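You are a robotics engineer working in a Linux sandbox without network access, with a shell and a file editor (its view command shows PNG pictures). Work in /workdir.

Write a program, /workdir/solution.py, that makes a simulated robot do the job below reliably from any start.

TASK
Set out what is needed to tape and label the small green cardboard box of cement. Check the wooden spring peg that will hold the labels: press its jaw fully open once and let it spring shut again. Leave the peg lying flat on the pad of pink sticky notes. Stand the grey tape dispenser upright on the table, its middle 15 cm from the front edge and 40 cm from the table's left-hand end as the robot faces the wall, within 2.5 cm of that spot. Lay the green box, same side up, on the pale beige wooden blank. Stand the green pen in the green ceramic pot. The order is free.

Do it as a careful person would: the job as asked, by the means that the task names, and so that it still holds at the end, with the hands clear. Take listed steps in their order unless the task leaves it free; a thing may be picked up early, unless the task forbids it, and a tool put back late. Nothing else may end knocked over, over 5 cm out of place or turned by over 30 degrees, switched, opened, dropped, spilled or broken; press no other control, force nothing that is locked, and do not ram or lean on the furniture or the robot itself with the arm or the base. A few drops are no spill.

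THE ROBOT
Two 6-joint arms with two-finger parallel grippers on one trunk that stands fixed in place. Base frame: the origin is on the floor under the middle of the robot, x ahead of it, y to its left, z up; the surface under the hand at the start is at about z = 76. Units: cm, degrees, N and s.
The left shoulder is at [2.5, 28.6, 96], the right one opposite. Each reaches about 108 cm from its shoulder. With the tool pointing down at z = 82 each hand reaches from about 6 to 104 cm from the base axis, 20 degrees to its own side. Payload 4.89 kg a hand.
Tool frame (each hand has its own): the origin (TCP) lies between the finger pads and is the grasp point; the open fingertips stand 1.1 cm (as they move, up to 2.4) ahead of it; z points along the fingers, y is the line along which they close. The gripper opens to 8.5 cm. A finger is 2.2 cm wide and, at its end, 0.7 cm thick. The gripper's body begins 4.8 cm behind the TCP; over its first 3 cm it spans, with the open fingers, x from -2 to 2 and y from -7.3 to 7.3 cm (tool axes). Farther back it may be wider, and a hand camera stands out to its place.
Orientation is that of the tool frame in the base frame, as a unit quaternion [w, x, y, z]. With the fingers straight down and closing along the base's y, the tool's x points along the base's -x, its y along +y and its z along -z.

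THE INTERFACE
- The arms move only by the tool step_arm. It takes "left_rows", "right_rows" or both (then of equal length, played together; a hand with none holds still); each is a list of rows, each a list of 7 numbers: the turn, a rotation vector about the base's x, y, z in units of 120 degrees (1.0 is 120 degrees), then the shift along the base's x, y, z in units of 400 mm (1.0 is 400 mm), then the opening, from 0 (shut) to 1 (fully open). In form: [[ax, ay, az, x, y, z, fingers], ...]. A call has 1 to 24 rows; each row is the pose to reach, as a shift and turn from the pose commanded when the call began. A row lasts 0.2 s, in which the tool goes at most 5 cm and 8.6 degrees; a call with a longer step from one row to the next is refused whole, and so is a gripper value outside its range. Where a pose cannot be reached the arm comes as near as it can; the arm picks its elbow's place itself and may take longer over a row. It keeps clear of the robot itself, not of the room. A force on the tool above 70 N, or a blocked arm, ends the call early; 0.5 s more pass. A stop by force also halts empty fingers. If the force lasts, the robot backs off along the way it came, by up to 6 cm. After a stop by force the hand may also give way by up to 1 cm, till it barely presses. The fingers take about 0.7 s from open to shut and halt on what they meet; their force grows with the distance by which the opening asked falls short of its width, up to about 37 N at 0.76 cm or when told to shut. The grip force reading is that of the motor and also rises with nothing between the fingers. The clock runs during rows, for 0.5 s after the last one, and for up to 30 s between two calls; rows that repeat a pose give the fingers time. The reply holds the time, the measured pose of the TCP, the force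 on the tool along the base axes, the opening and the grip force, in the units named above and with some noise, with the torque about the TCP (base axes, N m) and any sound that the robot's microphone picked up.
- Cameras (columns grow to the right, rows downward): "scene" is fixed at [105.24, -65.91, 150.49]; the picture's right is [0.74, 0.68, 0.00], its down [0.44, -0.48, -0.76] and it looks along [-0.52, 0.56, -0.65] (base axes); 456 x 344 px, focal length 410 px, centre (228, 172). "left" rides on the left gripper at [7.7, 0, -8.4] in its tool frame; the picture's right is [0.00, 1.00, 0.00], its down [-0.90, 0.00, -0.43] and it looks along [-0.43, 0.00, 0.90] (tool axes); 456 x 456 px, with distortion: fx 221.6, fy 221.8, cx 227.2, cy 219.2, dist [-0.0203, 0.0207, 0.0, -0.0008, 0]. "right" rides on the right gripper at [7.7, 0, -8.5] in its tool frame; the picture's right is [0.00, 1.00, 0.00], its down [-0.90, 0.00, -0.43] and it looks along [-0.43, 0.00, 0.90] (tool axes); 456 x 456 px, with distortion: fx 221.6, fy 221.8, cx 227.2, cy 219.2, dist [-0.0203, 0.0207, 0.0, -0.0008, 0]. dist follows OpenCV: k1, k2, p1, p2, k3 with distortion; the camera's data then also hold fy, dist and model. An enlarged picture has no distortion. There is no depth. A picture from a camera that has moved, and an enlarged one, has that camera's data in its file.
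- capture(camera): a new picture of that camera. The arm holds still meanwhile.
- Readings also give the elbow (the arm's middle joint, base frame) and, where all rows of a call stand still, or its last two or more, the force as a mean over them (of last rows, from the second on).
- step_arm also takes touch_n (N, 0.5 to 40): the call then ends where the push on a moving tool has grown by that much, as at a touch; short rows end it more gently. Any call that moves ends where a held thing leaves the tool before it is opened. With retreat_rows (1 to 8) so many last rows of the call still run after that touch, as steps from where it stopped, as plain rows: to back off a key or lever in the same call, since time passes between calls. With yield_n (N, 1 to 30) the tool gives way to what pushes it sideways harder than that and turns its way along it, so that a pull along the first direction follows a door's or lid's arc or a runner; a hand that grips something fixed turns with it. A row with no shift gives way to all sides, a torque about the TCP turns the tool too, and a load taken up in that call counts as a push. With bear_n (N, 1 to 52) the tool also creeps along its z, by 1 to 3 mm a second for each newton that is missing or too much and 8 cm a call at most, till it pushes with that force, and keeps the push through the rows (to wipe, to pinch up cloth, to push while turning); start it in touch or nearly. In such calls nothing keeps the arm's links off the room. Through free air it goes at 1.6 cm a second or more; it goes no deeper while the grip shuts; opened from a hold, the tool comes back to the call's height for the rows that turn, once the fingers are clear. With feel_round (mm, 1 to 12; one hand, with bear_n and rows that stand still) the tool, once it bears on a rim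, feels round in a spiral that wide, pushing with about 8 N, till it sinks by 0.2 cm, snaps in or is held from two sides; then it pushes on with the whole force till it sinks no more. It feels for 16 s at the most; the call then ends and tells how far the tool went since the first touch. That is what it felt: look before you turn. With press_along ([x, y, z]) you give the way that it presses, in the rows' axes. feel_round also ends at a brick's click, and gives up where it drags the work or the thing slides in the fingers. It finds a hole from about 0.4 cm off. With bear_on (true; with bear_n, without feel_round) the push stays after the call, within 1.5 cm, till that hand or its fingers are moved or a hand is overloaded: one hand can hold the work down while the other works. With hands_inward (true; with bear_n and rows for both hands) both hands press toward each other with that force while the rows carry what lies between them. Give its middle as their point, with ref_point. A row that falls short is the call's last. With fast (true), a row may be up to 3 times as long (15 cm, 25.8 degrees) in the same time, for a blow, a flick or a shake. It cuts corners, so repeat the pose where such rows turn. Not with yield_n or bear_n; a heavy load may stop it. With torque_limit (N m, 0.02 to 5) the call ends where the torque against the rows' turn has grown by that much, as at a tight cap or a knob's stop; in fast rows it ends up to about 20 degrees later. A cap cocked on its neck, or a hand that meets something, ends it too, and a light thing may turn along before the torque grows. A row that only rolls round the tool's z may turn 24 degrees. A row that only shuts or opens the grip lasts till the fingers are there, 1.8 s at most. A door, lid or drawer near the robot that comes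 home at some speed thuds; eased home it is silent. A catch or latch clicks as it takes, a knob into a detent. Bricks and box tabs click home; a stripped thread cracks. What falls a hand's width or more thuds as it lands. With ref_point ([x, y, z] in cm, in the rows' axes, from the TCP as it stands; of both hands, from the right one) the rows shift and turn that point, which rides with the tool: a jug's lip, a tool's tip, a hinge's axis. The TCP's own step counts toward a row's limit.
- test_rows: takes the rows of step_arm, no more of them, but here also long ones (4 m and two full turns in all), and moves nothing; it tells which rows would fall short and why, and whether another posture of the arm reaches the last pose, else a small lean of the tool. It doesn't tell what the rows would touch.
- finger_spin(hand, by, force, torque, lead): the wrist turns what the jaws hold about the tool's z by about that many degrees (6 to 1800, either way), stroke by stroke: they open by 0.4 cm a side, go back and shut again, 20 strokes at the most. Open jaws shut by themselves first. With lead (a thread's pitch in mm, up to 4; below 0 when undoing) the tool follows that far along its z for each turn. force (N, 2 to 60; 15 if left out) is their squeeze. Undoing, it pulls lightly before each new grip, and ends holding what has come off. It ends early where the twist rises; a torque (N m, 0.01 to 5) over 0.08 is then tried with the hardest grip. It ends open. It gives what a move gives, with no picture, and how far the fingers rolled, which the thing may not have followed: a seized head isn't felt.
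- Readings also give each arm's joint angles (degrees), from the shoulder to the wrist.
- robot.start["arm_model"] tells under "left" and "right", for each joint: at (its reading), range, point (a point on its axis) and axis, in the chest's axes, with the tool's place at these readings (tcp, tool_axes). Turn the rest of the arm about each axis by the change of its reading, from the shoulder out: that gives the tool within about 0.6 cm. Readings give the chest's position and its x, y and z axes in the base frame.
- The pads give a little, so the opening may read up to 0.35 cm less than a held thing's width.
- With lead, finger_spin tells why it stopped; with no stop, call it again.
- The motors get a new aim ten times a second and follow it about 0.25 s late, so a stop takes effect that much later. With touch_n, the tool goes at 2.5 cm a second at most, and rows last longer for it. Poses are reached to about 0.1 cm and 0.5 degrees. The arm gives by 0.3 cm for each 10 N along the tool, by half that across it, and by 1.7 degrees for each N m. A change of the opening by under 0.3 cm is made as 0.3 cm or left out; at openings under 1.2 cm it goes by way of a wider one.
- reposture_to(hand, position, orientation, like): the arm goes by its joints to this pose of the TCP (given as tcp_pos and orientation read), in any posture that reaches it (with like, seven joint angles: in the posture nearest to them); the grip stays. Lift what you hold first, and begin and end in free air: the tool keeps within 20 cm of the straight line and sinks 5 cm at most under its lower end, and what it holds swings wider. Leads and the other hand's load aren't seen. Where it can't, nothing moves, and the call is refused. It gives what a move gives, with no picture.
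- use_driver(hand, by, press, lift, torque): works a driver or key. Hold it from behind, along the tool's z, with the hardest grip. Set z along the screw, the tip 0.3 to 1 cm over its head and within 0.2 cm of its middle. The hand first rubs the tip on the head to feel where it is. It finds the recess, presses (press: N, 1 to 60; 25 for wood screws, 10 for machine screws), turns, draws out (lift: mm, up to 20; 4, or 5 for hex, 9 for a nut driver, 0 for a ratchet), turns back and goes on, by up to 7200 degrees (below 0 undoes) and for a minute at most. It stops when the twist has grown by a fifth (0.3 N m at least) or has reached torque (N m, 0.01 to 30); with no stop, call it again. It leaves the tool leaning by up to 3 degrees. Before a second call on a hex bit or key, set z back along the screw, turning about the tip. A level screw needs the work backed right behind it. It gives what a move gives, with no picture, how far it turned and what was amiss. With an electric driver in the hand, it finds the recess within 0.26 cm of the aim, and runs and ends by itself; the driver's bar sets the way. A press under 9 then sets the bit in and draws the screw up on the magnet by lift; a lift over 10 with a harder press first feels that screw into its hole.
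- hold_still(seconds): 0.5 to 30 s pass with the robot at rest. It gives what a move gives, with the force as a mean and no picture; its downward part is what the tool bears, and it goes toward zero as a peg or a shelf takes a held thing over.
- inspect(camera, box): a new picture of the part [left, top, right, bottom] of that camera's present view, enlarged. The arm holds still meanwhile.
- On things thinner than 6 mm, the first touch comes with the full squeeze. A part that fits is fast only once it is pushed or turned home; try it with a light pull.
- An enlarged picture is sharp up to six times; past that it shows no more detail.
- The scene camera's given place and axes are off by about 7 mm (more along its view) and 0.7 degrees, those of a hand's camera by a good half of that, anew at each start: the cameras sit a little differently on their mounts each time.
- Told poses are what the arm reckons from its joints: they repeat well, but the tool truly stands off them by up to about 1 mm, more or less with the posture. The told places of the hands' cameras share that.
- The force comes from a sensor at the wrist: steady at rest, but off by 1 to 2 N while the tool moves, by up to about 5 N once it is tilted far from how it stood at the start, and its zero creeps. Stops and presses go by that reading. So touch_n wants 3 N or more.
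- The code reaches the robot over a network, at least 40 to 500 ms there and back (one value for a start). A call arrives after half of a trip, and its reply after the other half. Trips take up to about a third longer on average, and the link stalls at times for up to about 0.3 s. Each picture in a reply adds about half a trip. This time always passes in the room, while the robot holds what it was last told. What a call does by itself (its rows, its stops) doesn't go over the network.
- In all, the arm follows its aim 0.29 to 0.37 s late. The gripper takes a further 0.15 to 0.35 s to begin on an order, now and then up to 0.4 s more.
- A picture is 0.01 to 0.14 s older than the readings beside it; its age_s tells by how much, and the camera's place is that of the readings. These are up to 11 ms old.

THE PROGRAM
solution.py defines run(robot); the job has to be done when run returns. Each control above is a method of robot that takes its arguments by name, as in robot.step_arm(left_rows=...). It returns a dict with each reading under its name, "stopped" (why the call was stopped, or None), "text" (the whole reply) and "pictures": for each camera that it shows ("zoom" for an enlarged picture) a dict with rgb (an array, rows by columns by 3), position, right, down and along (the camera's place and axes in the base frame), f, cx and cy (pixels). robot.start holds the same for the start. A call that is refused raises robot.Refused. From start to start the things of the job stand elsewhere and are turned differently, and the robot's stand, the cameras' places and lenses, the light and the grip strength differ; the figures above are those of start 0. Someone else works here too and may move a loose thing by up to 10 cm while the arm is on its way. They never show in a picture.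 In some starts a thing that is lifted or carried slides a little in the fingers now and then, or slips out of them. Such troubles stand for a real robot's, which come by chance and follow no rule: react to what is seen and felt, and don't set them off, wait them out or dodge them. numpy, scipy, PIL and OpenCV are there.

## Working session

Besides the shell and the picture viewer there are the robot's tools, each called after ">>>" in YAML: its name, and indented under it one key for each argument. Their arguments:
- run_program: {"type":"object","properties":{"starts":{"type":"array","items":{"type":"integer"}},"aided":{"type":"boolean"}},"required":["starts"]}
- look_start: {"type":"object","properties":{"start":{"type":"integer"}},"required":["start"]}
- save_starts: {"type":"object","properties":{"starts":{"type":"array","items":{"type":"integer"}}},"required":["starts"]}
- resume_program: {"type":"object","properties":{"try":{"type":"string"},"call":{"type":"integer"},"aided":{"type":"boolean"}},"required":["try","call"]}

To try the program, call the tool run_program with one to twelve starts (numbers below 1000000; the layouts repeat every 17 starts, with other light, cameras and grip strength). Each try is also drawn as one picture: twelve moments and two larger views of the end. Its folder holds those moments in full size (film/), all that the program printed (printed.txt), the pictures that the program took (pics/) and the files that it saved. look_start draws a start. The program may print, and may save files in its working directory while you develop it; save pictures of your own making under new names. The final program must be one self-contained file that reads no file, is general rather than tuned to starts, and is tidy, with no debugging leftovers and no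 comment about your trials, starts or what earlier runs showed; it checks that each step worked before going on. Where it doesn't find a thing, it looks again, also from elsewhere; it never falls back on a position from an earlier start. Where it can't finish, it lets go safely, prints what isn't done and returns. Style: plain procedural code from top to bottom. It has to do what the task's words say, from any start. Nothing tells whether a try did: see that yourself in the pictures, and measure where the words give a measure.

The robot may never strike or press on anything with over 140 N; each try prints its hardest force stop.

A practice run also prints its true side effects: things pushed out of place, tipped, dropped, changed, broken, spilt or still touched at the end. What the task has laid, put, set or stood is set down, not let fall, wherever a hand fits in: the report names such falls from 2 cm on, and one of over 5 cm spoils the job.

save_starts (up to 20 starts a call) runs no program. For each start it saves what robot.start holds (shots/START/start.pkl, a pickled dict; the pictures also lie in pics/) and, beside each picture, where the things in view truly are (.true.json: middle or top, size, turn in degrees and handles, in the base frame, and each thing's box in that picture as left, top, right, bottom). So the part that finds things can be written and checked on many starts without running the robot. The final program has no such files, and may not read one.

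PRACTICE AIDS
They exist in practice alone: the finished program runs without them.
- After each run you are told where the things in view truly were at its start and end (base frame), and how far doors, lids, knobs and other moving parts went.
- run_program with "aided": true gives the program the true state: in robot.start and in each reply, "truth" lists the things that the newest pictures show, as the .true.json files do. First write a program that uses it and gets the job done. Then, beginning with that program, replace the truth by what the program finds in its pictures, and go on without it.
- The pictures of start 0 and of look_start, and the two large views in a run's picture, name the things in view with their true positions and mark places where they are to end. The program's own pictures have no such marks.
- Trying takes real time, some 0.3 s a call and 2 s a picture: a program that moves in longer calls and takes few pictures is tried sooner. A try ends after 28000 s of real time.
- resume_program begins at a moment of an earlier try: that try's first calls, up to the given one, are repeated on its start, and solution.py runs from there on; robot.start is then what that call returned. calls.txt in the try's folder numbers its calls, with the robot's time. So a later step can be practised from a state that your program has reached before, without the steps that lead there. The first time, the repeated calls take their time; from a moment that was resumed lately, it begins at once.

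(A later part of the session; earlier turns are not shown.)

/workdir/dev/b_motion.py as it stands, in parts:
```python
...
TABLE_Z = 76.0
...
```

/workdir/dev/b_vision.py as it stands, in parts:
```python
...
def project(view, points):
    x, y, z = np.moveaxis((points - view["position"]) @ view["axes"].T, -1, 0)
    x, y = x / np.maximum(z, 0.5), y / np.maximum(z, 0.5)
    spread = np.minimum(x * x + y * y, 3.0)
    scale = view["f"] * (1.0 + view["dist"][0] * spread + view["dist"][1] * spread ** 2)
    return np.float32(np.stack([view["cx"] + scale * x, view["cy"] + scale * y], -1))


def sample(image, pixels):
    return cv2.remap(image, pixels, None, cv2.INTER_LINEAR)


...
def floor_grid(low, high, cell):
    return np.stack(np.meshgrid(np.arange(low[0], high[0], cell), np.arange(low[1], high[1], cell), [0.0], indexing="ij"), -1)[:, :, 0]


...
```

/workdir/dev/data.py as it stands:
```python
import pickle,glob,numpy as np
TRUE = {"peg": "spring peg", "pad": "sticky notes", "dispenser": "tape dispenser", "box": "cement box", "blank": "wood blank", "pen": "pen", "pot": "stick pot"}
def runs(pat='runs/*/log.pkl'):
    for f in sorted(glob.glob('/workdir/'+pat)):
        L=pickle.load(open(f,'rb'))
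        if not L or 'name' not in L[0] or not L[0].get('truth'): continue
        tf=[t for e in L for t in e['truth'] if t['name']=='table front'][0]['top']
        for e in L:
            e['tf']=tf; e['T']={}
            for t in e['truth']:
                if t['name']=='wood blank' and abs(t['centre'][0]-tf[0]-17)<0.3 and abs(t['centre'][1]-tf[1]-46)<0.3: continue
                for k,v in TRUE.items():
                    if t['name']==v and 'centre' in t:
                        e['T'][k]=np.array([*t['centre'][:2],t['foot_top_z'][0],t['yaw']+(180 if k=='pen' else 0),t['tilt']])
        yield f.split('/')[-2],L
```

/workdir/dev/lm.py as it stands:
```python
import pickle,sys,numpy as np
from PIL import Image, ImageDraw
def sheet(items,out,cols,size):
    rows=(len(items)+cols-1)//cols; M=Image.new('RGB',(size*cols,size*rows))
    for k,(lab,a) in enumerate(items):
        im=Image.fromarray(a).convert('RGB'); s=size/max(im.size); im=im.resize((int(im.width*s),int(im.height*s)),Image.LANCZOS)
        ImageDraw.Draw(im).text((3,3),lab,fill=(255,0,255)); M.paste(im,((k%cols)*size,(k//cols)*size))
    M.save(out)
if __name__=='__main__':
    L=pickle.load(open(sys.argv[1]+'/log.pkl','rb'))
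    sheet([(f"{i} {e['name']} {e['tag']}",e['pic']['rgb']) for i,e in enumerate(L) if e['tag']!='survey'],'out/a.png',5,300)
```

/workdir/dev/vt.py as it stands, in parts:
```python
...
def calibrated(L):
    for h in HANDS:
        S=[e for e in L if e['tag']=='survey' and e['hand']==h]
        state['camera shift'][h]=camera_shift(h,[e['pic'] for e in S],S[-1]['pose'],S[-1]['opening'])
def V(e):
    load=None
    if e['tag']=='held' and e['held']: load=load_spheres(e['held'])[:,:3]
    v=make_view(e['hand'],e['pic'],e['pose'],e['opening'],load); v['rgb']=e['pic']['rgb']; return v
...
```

View /workdir/out/a.png

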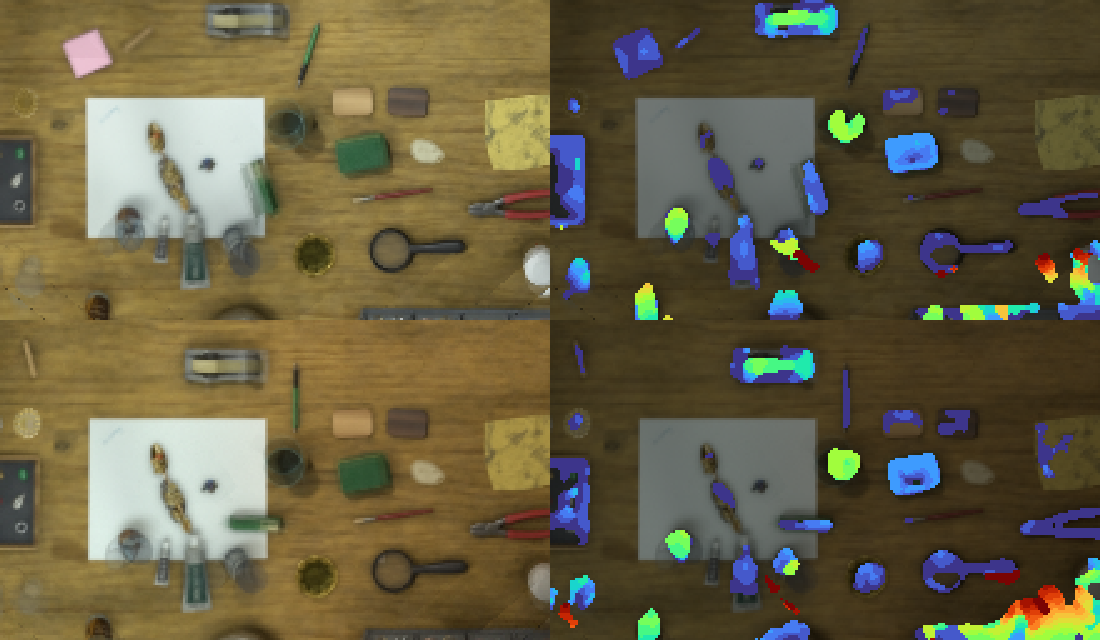

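```bash
cd /workdir; cat > dev/t9.py <<'E'
exec(open('/workdir/dev/vt.py').read())
exec(open('/workdir/dev/rel.py').read())
ims=[]
for name,L in runs('runs/00[89]*/log.pkl'):
    calibrated(L); S=[e for e in L if e['tag']=='survey'][:18]; vs=[V(e) for e in S]; tf=S[0]['tf']
    c=np.array([tf[0]-13,tf[1]+80,76,0])
    g,h=relief(vs,np.array([c[0]+1,c[1]-125]),np.array([c[0]+70,c[1]-19]))
    r=g[...,:2]-c[:2]
    jar=np.linalg.norm(r-[57,-68.7],axis=-1)<2.5; ep=np.linalg.norm(r-[53.1,-89.8],axis=-1)<2.4
    print(name,'jar',(h[jar]>7).mean().round(2),h[jar].max(),'epoxy',(h[ep]>6).mean().round(2),h[ep].max())
    rgb=0;w=1e-12
    for v in vs:
        px=project(v,g+[0,0,76]); ray=v['position']-g-[0,0,76]; tr=(sample(v['clear'],px)*ray[...,2]**8/np.sum(ray*ray,-1)**6)[...,None]*1e4
        rgb=rgb+tr*sample(v['rgb'],px); w=w+tr
    a=np.uint8(rgb/w); b=cv2.applyColorMap(np.uint8(np.clip(h*17,0,255)),cv2.COLORMAP_TURBO)[...,::-1]; b=np.where(h[...,None]>0,b,a//2)
    b=cv2.resize(b,None,fx=2,fy=2,interpolation=cv2.INTER_NEAREST)
    for p in([57,-68.7],[53.1,-89.8]): cv2.circle(b,(int((p[1]+125)*4),int((p[0]-1)*4)),10,(255,255,255),1)
    ims.append(b[:274,:422])
ims+=[ims[0]*0]*(-len(ims)%3); ims=[np.hstack(ims[i:i+3]) for i in range(0,len(ims),3)]
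cv2.imwrite('out/a.png',np.vstack(ims)[:,:,::-1])
E
cat > dev/rel.py <<'E'
def relief(views, low, high):
    """A grid on the table and the height of what stands there, from the level at which the views agree."""
    grid = floor_grid(low, high, 0.5)
    heights = np.arange(0.0, 22.0, 0.75)
    layers = [np.dstack([cv2.GaussianBlur(view["tones"], (0, 0), 1.2) * np.float32([2.0, 2.0, 1.0]),
                         view["maps"]["wood"], view["maps"]["paper"]]) for view in views]
    costs, hollow = [], False
    for height in heights:
        pixels = [project(view, grid + [0.0, 0.0, TABLE_Z + height]) for view in views]
        weights = np.array([sample(view["clear"], at) for view, at in zip(views, pixels)])
        values = np.array([sample(layer, at) for layer, at in zip(layers, pixels)])
        count = weights.sum(0)
        mean = np.einsum("vij,vijc->ijc", weights, values) / (count[..., None] + 1e-6)
        spread = np.minimum(np.linalg.norm((values - mean)[..., :3], axis=-1), 0.6)
        cost = np.where(count > 2.5, (weights * spread).sum(0) / np.maximum(count - 1.0, 0.5), 0.5)
        hollow |= (mean[..., 3] > 0.3) & (height > 0.0)
        empty = hollow | (mean[..., 3] + mean[..., 4] > 0.25) | (count < 2.5)
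        costs.append(cv2.GaussianBlur(np.float32(cost), (0, 0), 1.2) + 0.001 * height + empty * (height > 0.0))
    return grid, ndimage.median_filter(heights[np.argmin(costs, axis=0)], 3)
E
time python dev/t9.py
```

```text
008_start38 jar 0.37 8.25 epoxy 0.74 8.25
009_start34 jar 0.24 8.25 epoxy 0.88 8.25
009_start39 jar 0.21 8.25 epoxy 0.68 7.5
009_start40 jar 0.07 8.25 epoxy 0.81 7.5
009_start42 jar 0.2 8.25 epoxy 0.79 7.5
009_start44 jar 0.12 9.0 epoxy 0.88 7.5
009_start46 jar 0.26 8.25 epoxy 0.68 7.5
009_start48 jar 0.03 8.25 epoxy 0.74 8.25
009_start50 jar 0.05 8.25 epoxy 0.94 7.5
real	0m17.055s
user	0m16.627s
sys	0m0.624s
```

View /workdir/out/a.png

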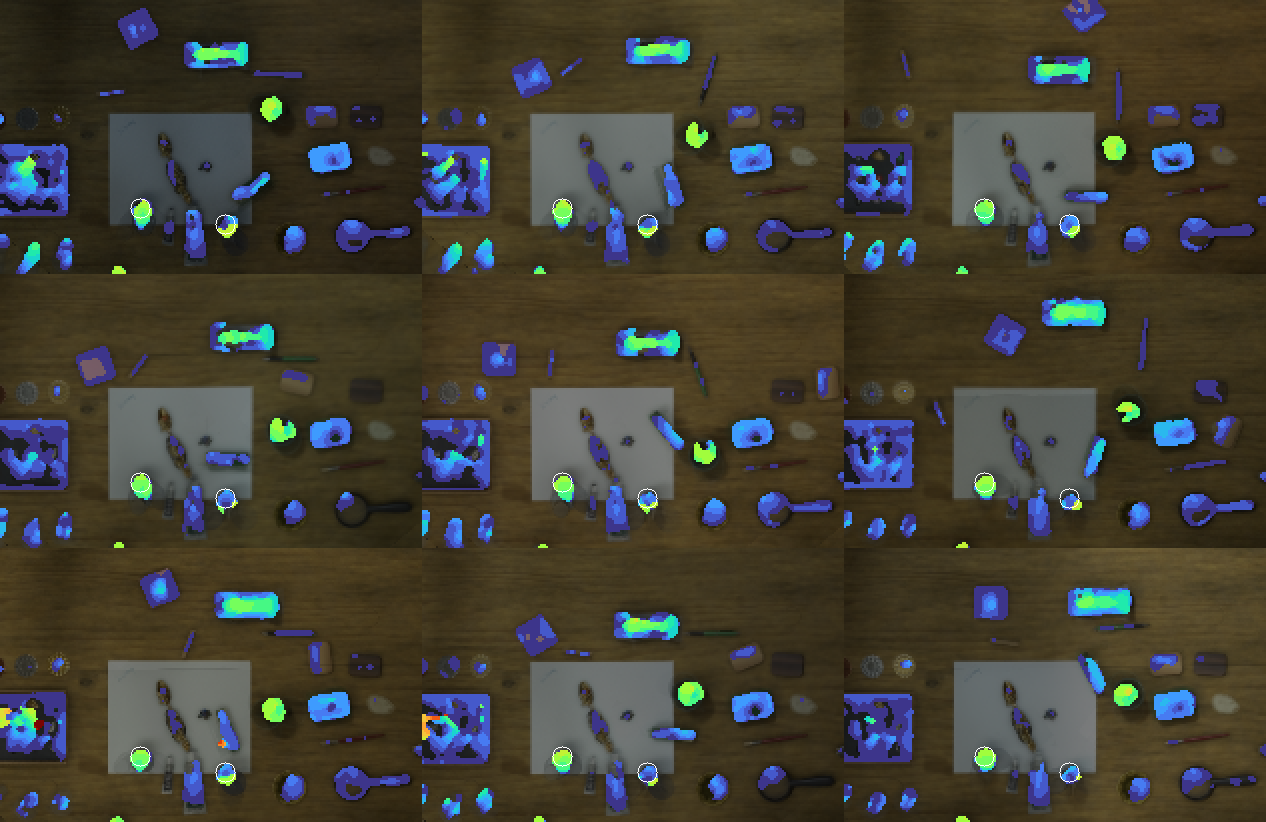

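```bash
cd /workdir; sed -i 's/^    return grid, ndimage/    global C; C=np.array(costs)\n    return grid, ndimage/' dev/rel.py; cat > dev/t10.py <<'E'
exec(open('/workdir/dev/vt.py').read())
exec(open('/workdir/dev/rel.py').read())
items=[]
for name,L in runs('runs/009_start4[08]/log.pkl'):
    calibrated(L); S=[e for e in L if e['tag']=='survey'][:18]; vs=[V(e) for e in S]; tf=S[0]['tf']
    c=np.array([tf[0]-13,tf[1]+80,76,0])
    g,h=relief(vs,np.array([c[0]+1,c[1]-125]),np.array([c[0]+70,c[1]-19]))
    r=g[...,:2]-c[:2]
    for p in([57,-68.7],[53.1,-89.8],[40,-43],[44,-118]):
        i=np.unravel_index(np.linalg.norm(r-p,axis=-1).argmin(),h.shape); print(name,p,C[:18,i[0],i[1]])
    for v in vs:
        u=project(v,c[:3]+[57,-68.7,8.5])
        if sample(v['clear'],u[None,None])[0,0]>0.5:
            im=v['rgb'].copy(); cv2.circle(im,tuple(np.int32(u)),1,(255,0,0),-1); im=cv2.copyMakeBorder(im,50,50,50,50,0); u=u.astype(int); items.append(('',im[u[1]:u[1]+100,u[0]:u[0]+100]))
sheet(items,'out/a.png',9,150)
E
python dev/t10.py
```

```text
009_start40 [57, -68.7] [0.31 0.21 0.18 0.19 0.23 0.29 0.36 0.4  0.35 0.33 0.34 0.33 0.38 0.51 0.62 1.61 1.65 1.73]
009_start40 [53.1, -89.8] [0.59 0.57 0.57 0.56 0.56 0.58 0.58 0.46 0.24 0.12 0.17 0.27 0.35 0.3  0.29 0.27 0.32 0.43]
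009_start40 [40, -43] [0.34 0.28 0.26 0.26 0.25 0.28 0.36 0.48 0.48 0.43 0.46 0.54 0.58 0.62 1.67 1.7  1.73 1.76]
009_start40 [44, -118] [0.21 0.21 0.26 0.29 0.3  0.32 0.33 0.29 0.26 0.3  0.42 0.45 0.44 0.52 1.64 1.71 1.72 1.73]
009_start48 [57, -68.7] [0.37 1.27 1.23 0.25 0.3  0.34 0.41 0.4  0.37 0.4  0.41 0.41 0.42 0.49 0.59 1.61 1.61 1.63]
009_start48 [53.1, -89.8] [0.59 0.6  0.6  0.58 0.56 0.57 0.57 0.49 0.3  0.17 0.18 0.2  0.26 0.32 0.37 0.37 0.33 0.39]
009_start48 [40, -43] [0.24 0.21 0.2  0.2  0.21 0.23 0.28 0.36 0.45 0.57 1.66 1.69 1.68 1.67 1.65 1.65 1.63 1.59]
009_start48 [44, -118] [0.26 0.24 0.31 0.35 0.34 0.32 0.3  0.27 0.24 0.25 0.31 0.44 0.45 0.47 0.52 0.59 0.49 0.43]
```

View /workdir/out/a.png

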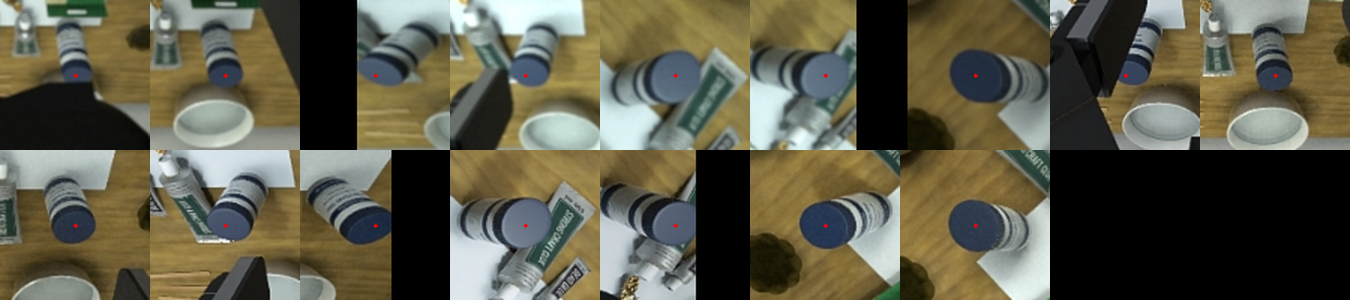

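```bash
cd /workdir; cat > dev/rel.py <<'E'
def relief(views, low, high):
    """A grid on the table and how high each point of it is built up: as far as no view shows wood or paper there."""
    grid = floor_grid(low, high, 0.5)
    layers = [np.dstack([view["clear"], view["clear"] * view["maps"]["wood"], view["clear"] * view["maps"]["paper"]]) for view in views]
    heights, hollow = np.zeros(grid.shape[:2]), False
    for height in np.arange(0.75, 22.0, 0.75):
        seen, wood, paper = np.moveaxis(sum(sample(layer, project(view, grid + [0.0, 0.0, TABLE_Z + height]))
                                            for view, layer in zip(views, layers)), 2, 0)
        hollow |= wood > 0.3 * seen
        heights[~hollow & (wood + paper < 0.6) & (seen > 2.5)] = height
    return grid, ndimage.median_filter(heights, 3)
E
time python dev/t9.py
```

```text
008_start38 jar 1.0 10.5 epoxy 0.86 13.5
009_start34 jar 1.0 11.25 epoxy 0.99 13.5
009_start39 jar 1.0 10.5 epoxy 0.99 12.0
009_start40 jar 1.0 12.75 epoxy 0.97 14.25
009_start42 jar 1.0 11.25 epoxy 0.97 14.25
009_start44 jar 0.95 9.75 epoxy 0.9 12.75
009_start46 jar 1.0 11.25 epoxy 0.97 12.75
009_start48 jar 0.99 12.0 epoxy 0.94 12.75
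009_start50 jar 1.0 9.75 epoxy 0.93 12.75
real	0m9.754s
user	0m9.442s
sys	0m0.511s
```

View /workdir/out/a.png

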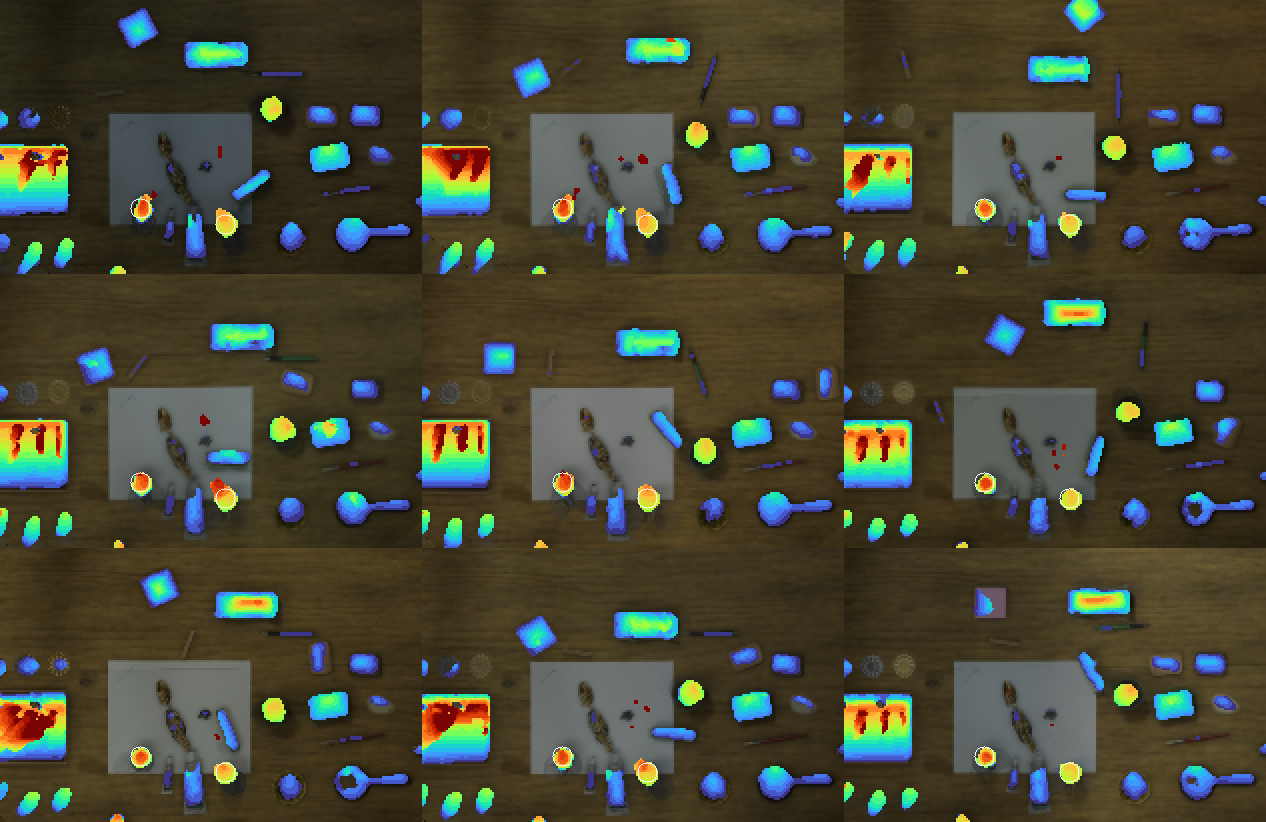

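```bash
cd /workdir; cat > dev/rel.py <<'E'
def relief(views, low, high):
    """A grid on the table and the height of what stands on it: no view shows bare table through it, yet it hides some."""
    grid = floor_grid(low, high, 0.5) + [0.0, 0.0, TABLE_Z]
    layers = [view["clear"][..., None] * np.dstack([view["clear"], view["maps"]["wood"], view["maps"]["paper"]]) for view in views]
    heights, hollow = np.zeros(grid.shape[:2]), False
    for height in np.arange(0.0, 22.0, 0.75):
        votes = np.array([sample(layer, project(view, grid + [0.0, 0.0, height])) for view, layer in zip(views, layers)])
        seen, wood, paper = np.moveaxis(votes.sum(0), 2, 0)
        if height == 0.0:
            bare = np.float32(wood + paper > 0.3 * seen)
            continue
        eyes = np.array([view["position"] for view in views])[:, None, None]
        behind = grid + (grid - eyes) * height / (eyes[..., 2:] - TABLE_Z - height)
        hiding = sum(vote[..., 0] * sample(bare, np.float32(spot[..., 1::-1] - low[::-1]) / 0.5) for vote, spot in zip(votes, behind))
        hollow |= (wood > 0.3 * seen) | (wood + paper > 0.8 * seen)
        heights[~hollow & (wood + paper < 0.6) & (hiding > np.maximum(0.3 * seen, 1.5))] = height
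    return grid-[0,0,76], ndimage.median_filter(heights, 3)
E
time python dev/t9.py
```

```text
008_start38 jar 1.0 10.5 epoxy 0.86 12.75
009_start34 jar 1.0 11.25 epoxy 0.99 12.75
009_start39 jar 1.0 10.5 epoxy 0.99 12.0
009_start40 jar 1.0 12.0 epoxy 0.97 14.25
009_start42 jar 1.0 11.25 epoxy 0.97 14.25
009_start44 jar 0.95 9.75 epoxy 0.9 12.75
009_start46 jar 1.0 11.25 epoxy 0.97 12.75
009_start48 jar 0.99 12.0 epoxy 0.94 12.75
009_start50 jar 1.0 9.75 epoxy 0.93 12.75
real	0m13.689s
user	0m13.053s
sys	0m0.771s
```

View /workdir/out/a.png

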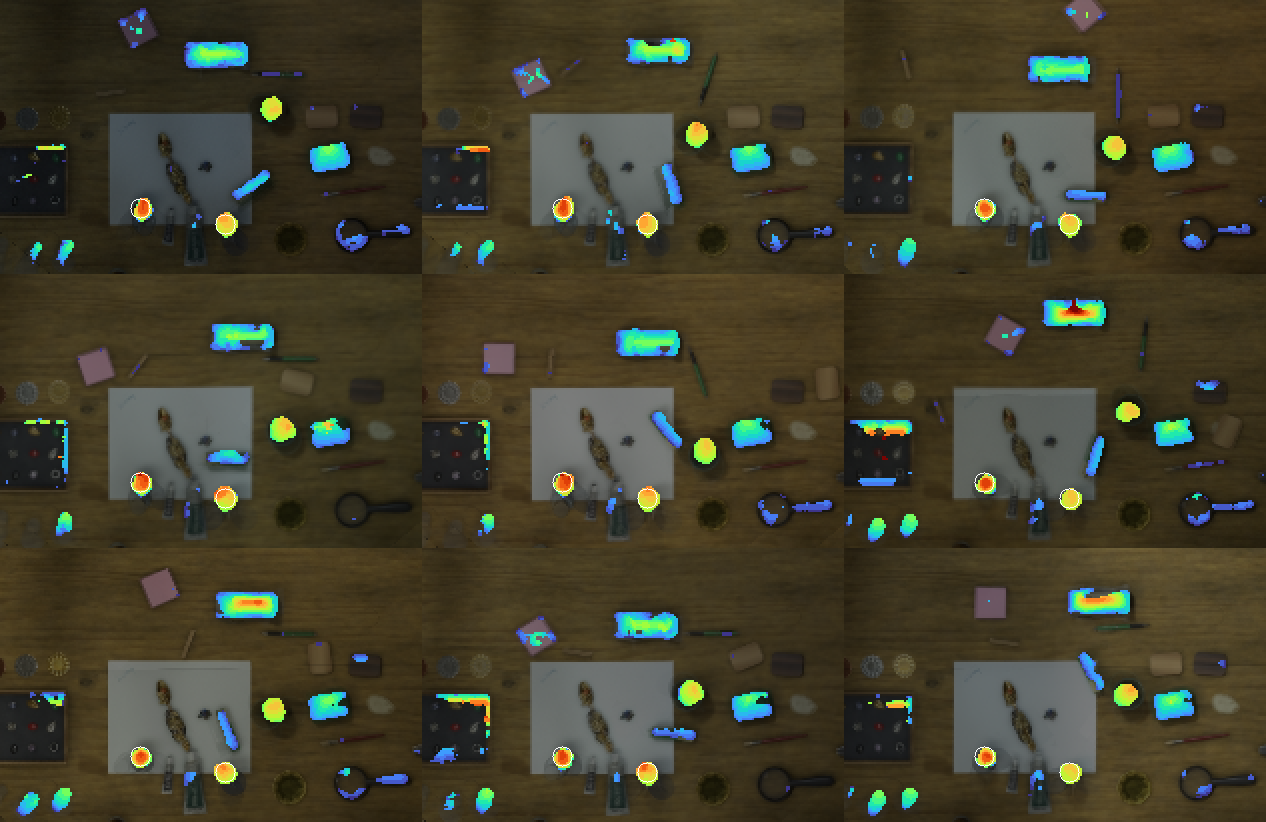

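```bash
cd /workdir; cat > dev/rel.py <<'E'
def relief(views, low, high):
    """A grid on the table and the height of what stands on it: no view shows bare table through it, yet it hides some."""
    grid = floor_grid(low, high, 0.5) + [0.0, 0.0, TABLE_Z]
    eyes = np.array([view["position"] for view in views])[:, None, None]
    layers = [view["clear"][..., None] * np.dstack([view["clear"], view["maps"]["wood"], view["maps"]["paper"]]) for view in views]
    heights, hollow = np.zeros(grid.shape[:2]), False
    for height in np.arange(0.0, 22.0, 0.75):
        votes = np.array([sample(layer, project(view, grid + [0.0, 0.0, height])) for view, layer in zip(views, layers)])
        seen, wood, paper = np.moveaxis(votes.sum(0), 2, 0)
        if height == 0.0:
            bare = cv2.erode(np.float32(wood + paper > 0.2 * seen), np.ones((5, 5)))
            continue
        behind = grid + (grid - eyes) * height / (eyes[..., 2:] - TABLE_Z - height)
        hiding = sum(vote[..., 0] * sample(bare, np.float32(spot[..., 1::-1] - low[::-1]) / 0.5) for vote, spot in zip(votes, behind))
        hollow |= (wood > 0.3 * seen) | (wood + paper > 0.8 * seen)
        heights[~hollow & (wood + paper < 0.6) & (seen > 2.5) & ((hiding > 0.4 * seen) | (height < 2.5))] = height
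    return grid-[0,0,76], ndimage.median_filter(heights, 3)
E
time python dev/t9.py
```

```text
008_start38 jar 1.0 10.5 epoxy 0.86 12.0
009_start34 jar 1.0 11.25 epoxy 0.99 11.25
009_start39 jar 1.0 9.75 epoxy 0.99 10.5
009_start40 jar 1.0 12.0 epoxy 0.97 12.0
009_start42 jar 1.0 9.75 epoxy 0.97 12.75
009_start44 jar 0.93 9.75 epoxy 0.9 12.75
009_start46 jar 1.0 10.5 epoxy 0.97 12.75
009_start48 jar 0.99 12.0 epoxy 0.93 12.75
009_start50 jar 0.97 9.75 epoxy 0.93 12.75
real	0m12.540s
user	0m12.108s
sys	0m0.636s
```

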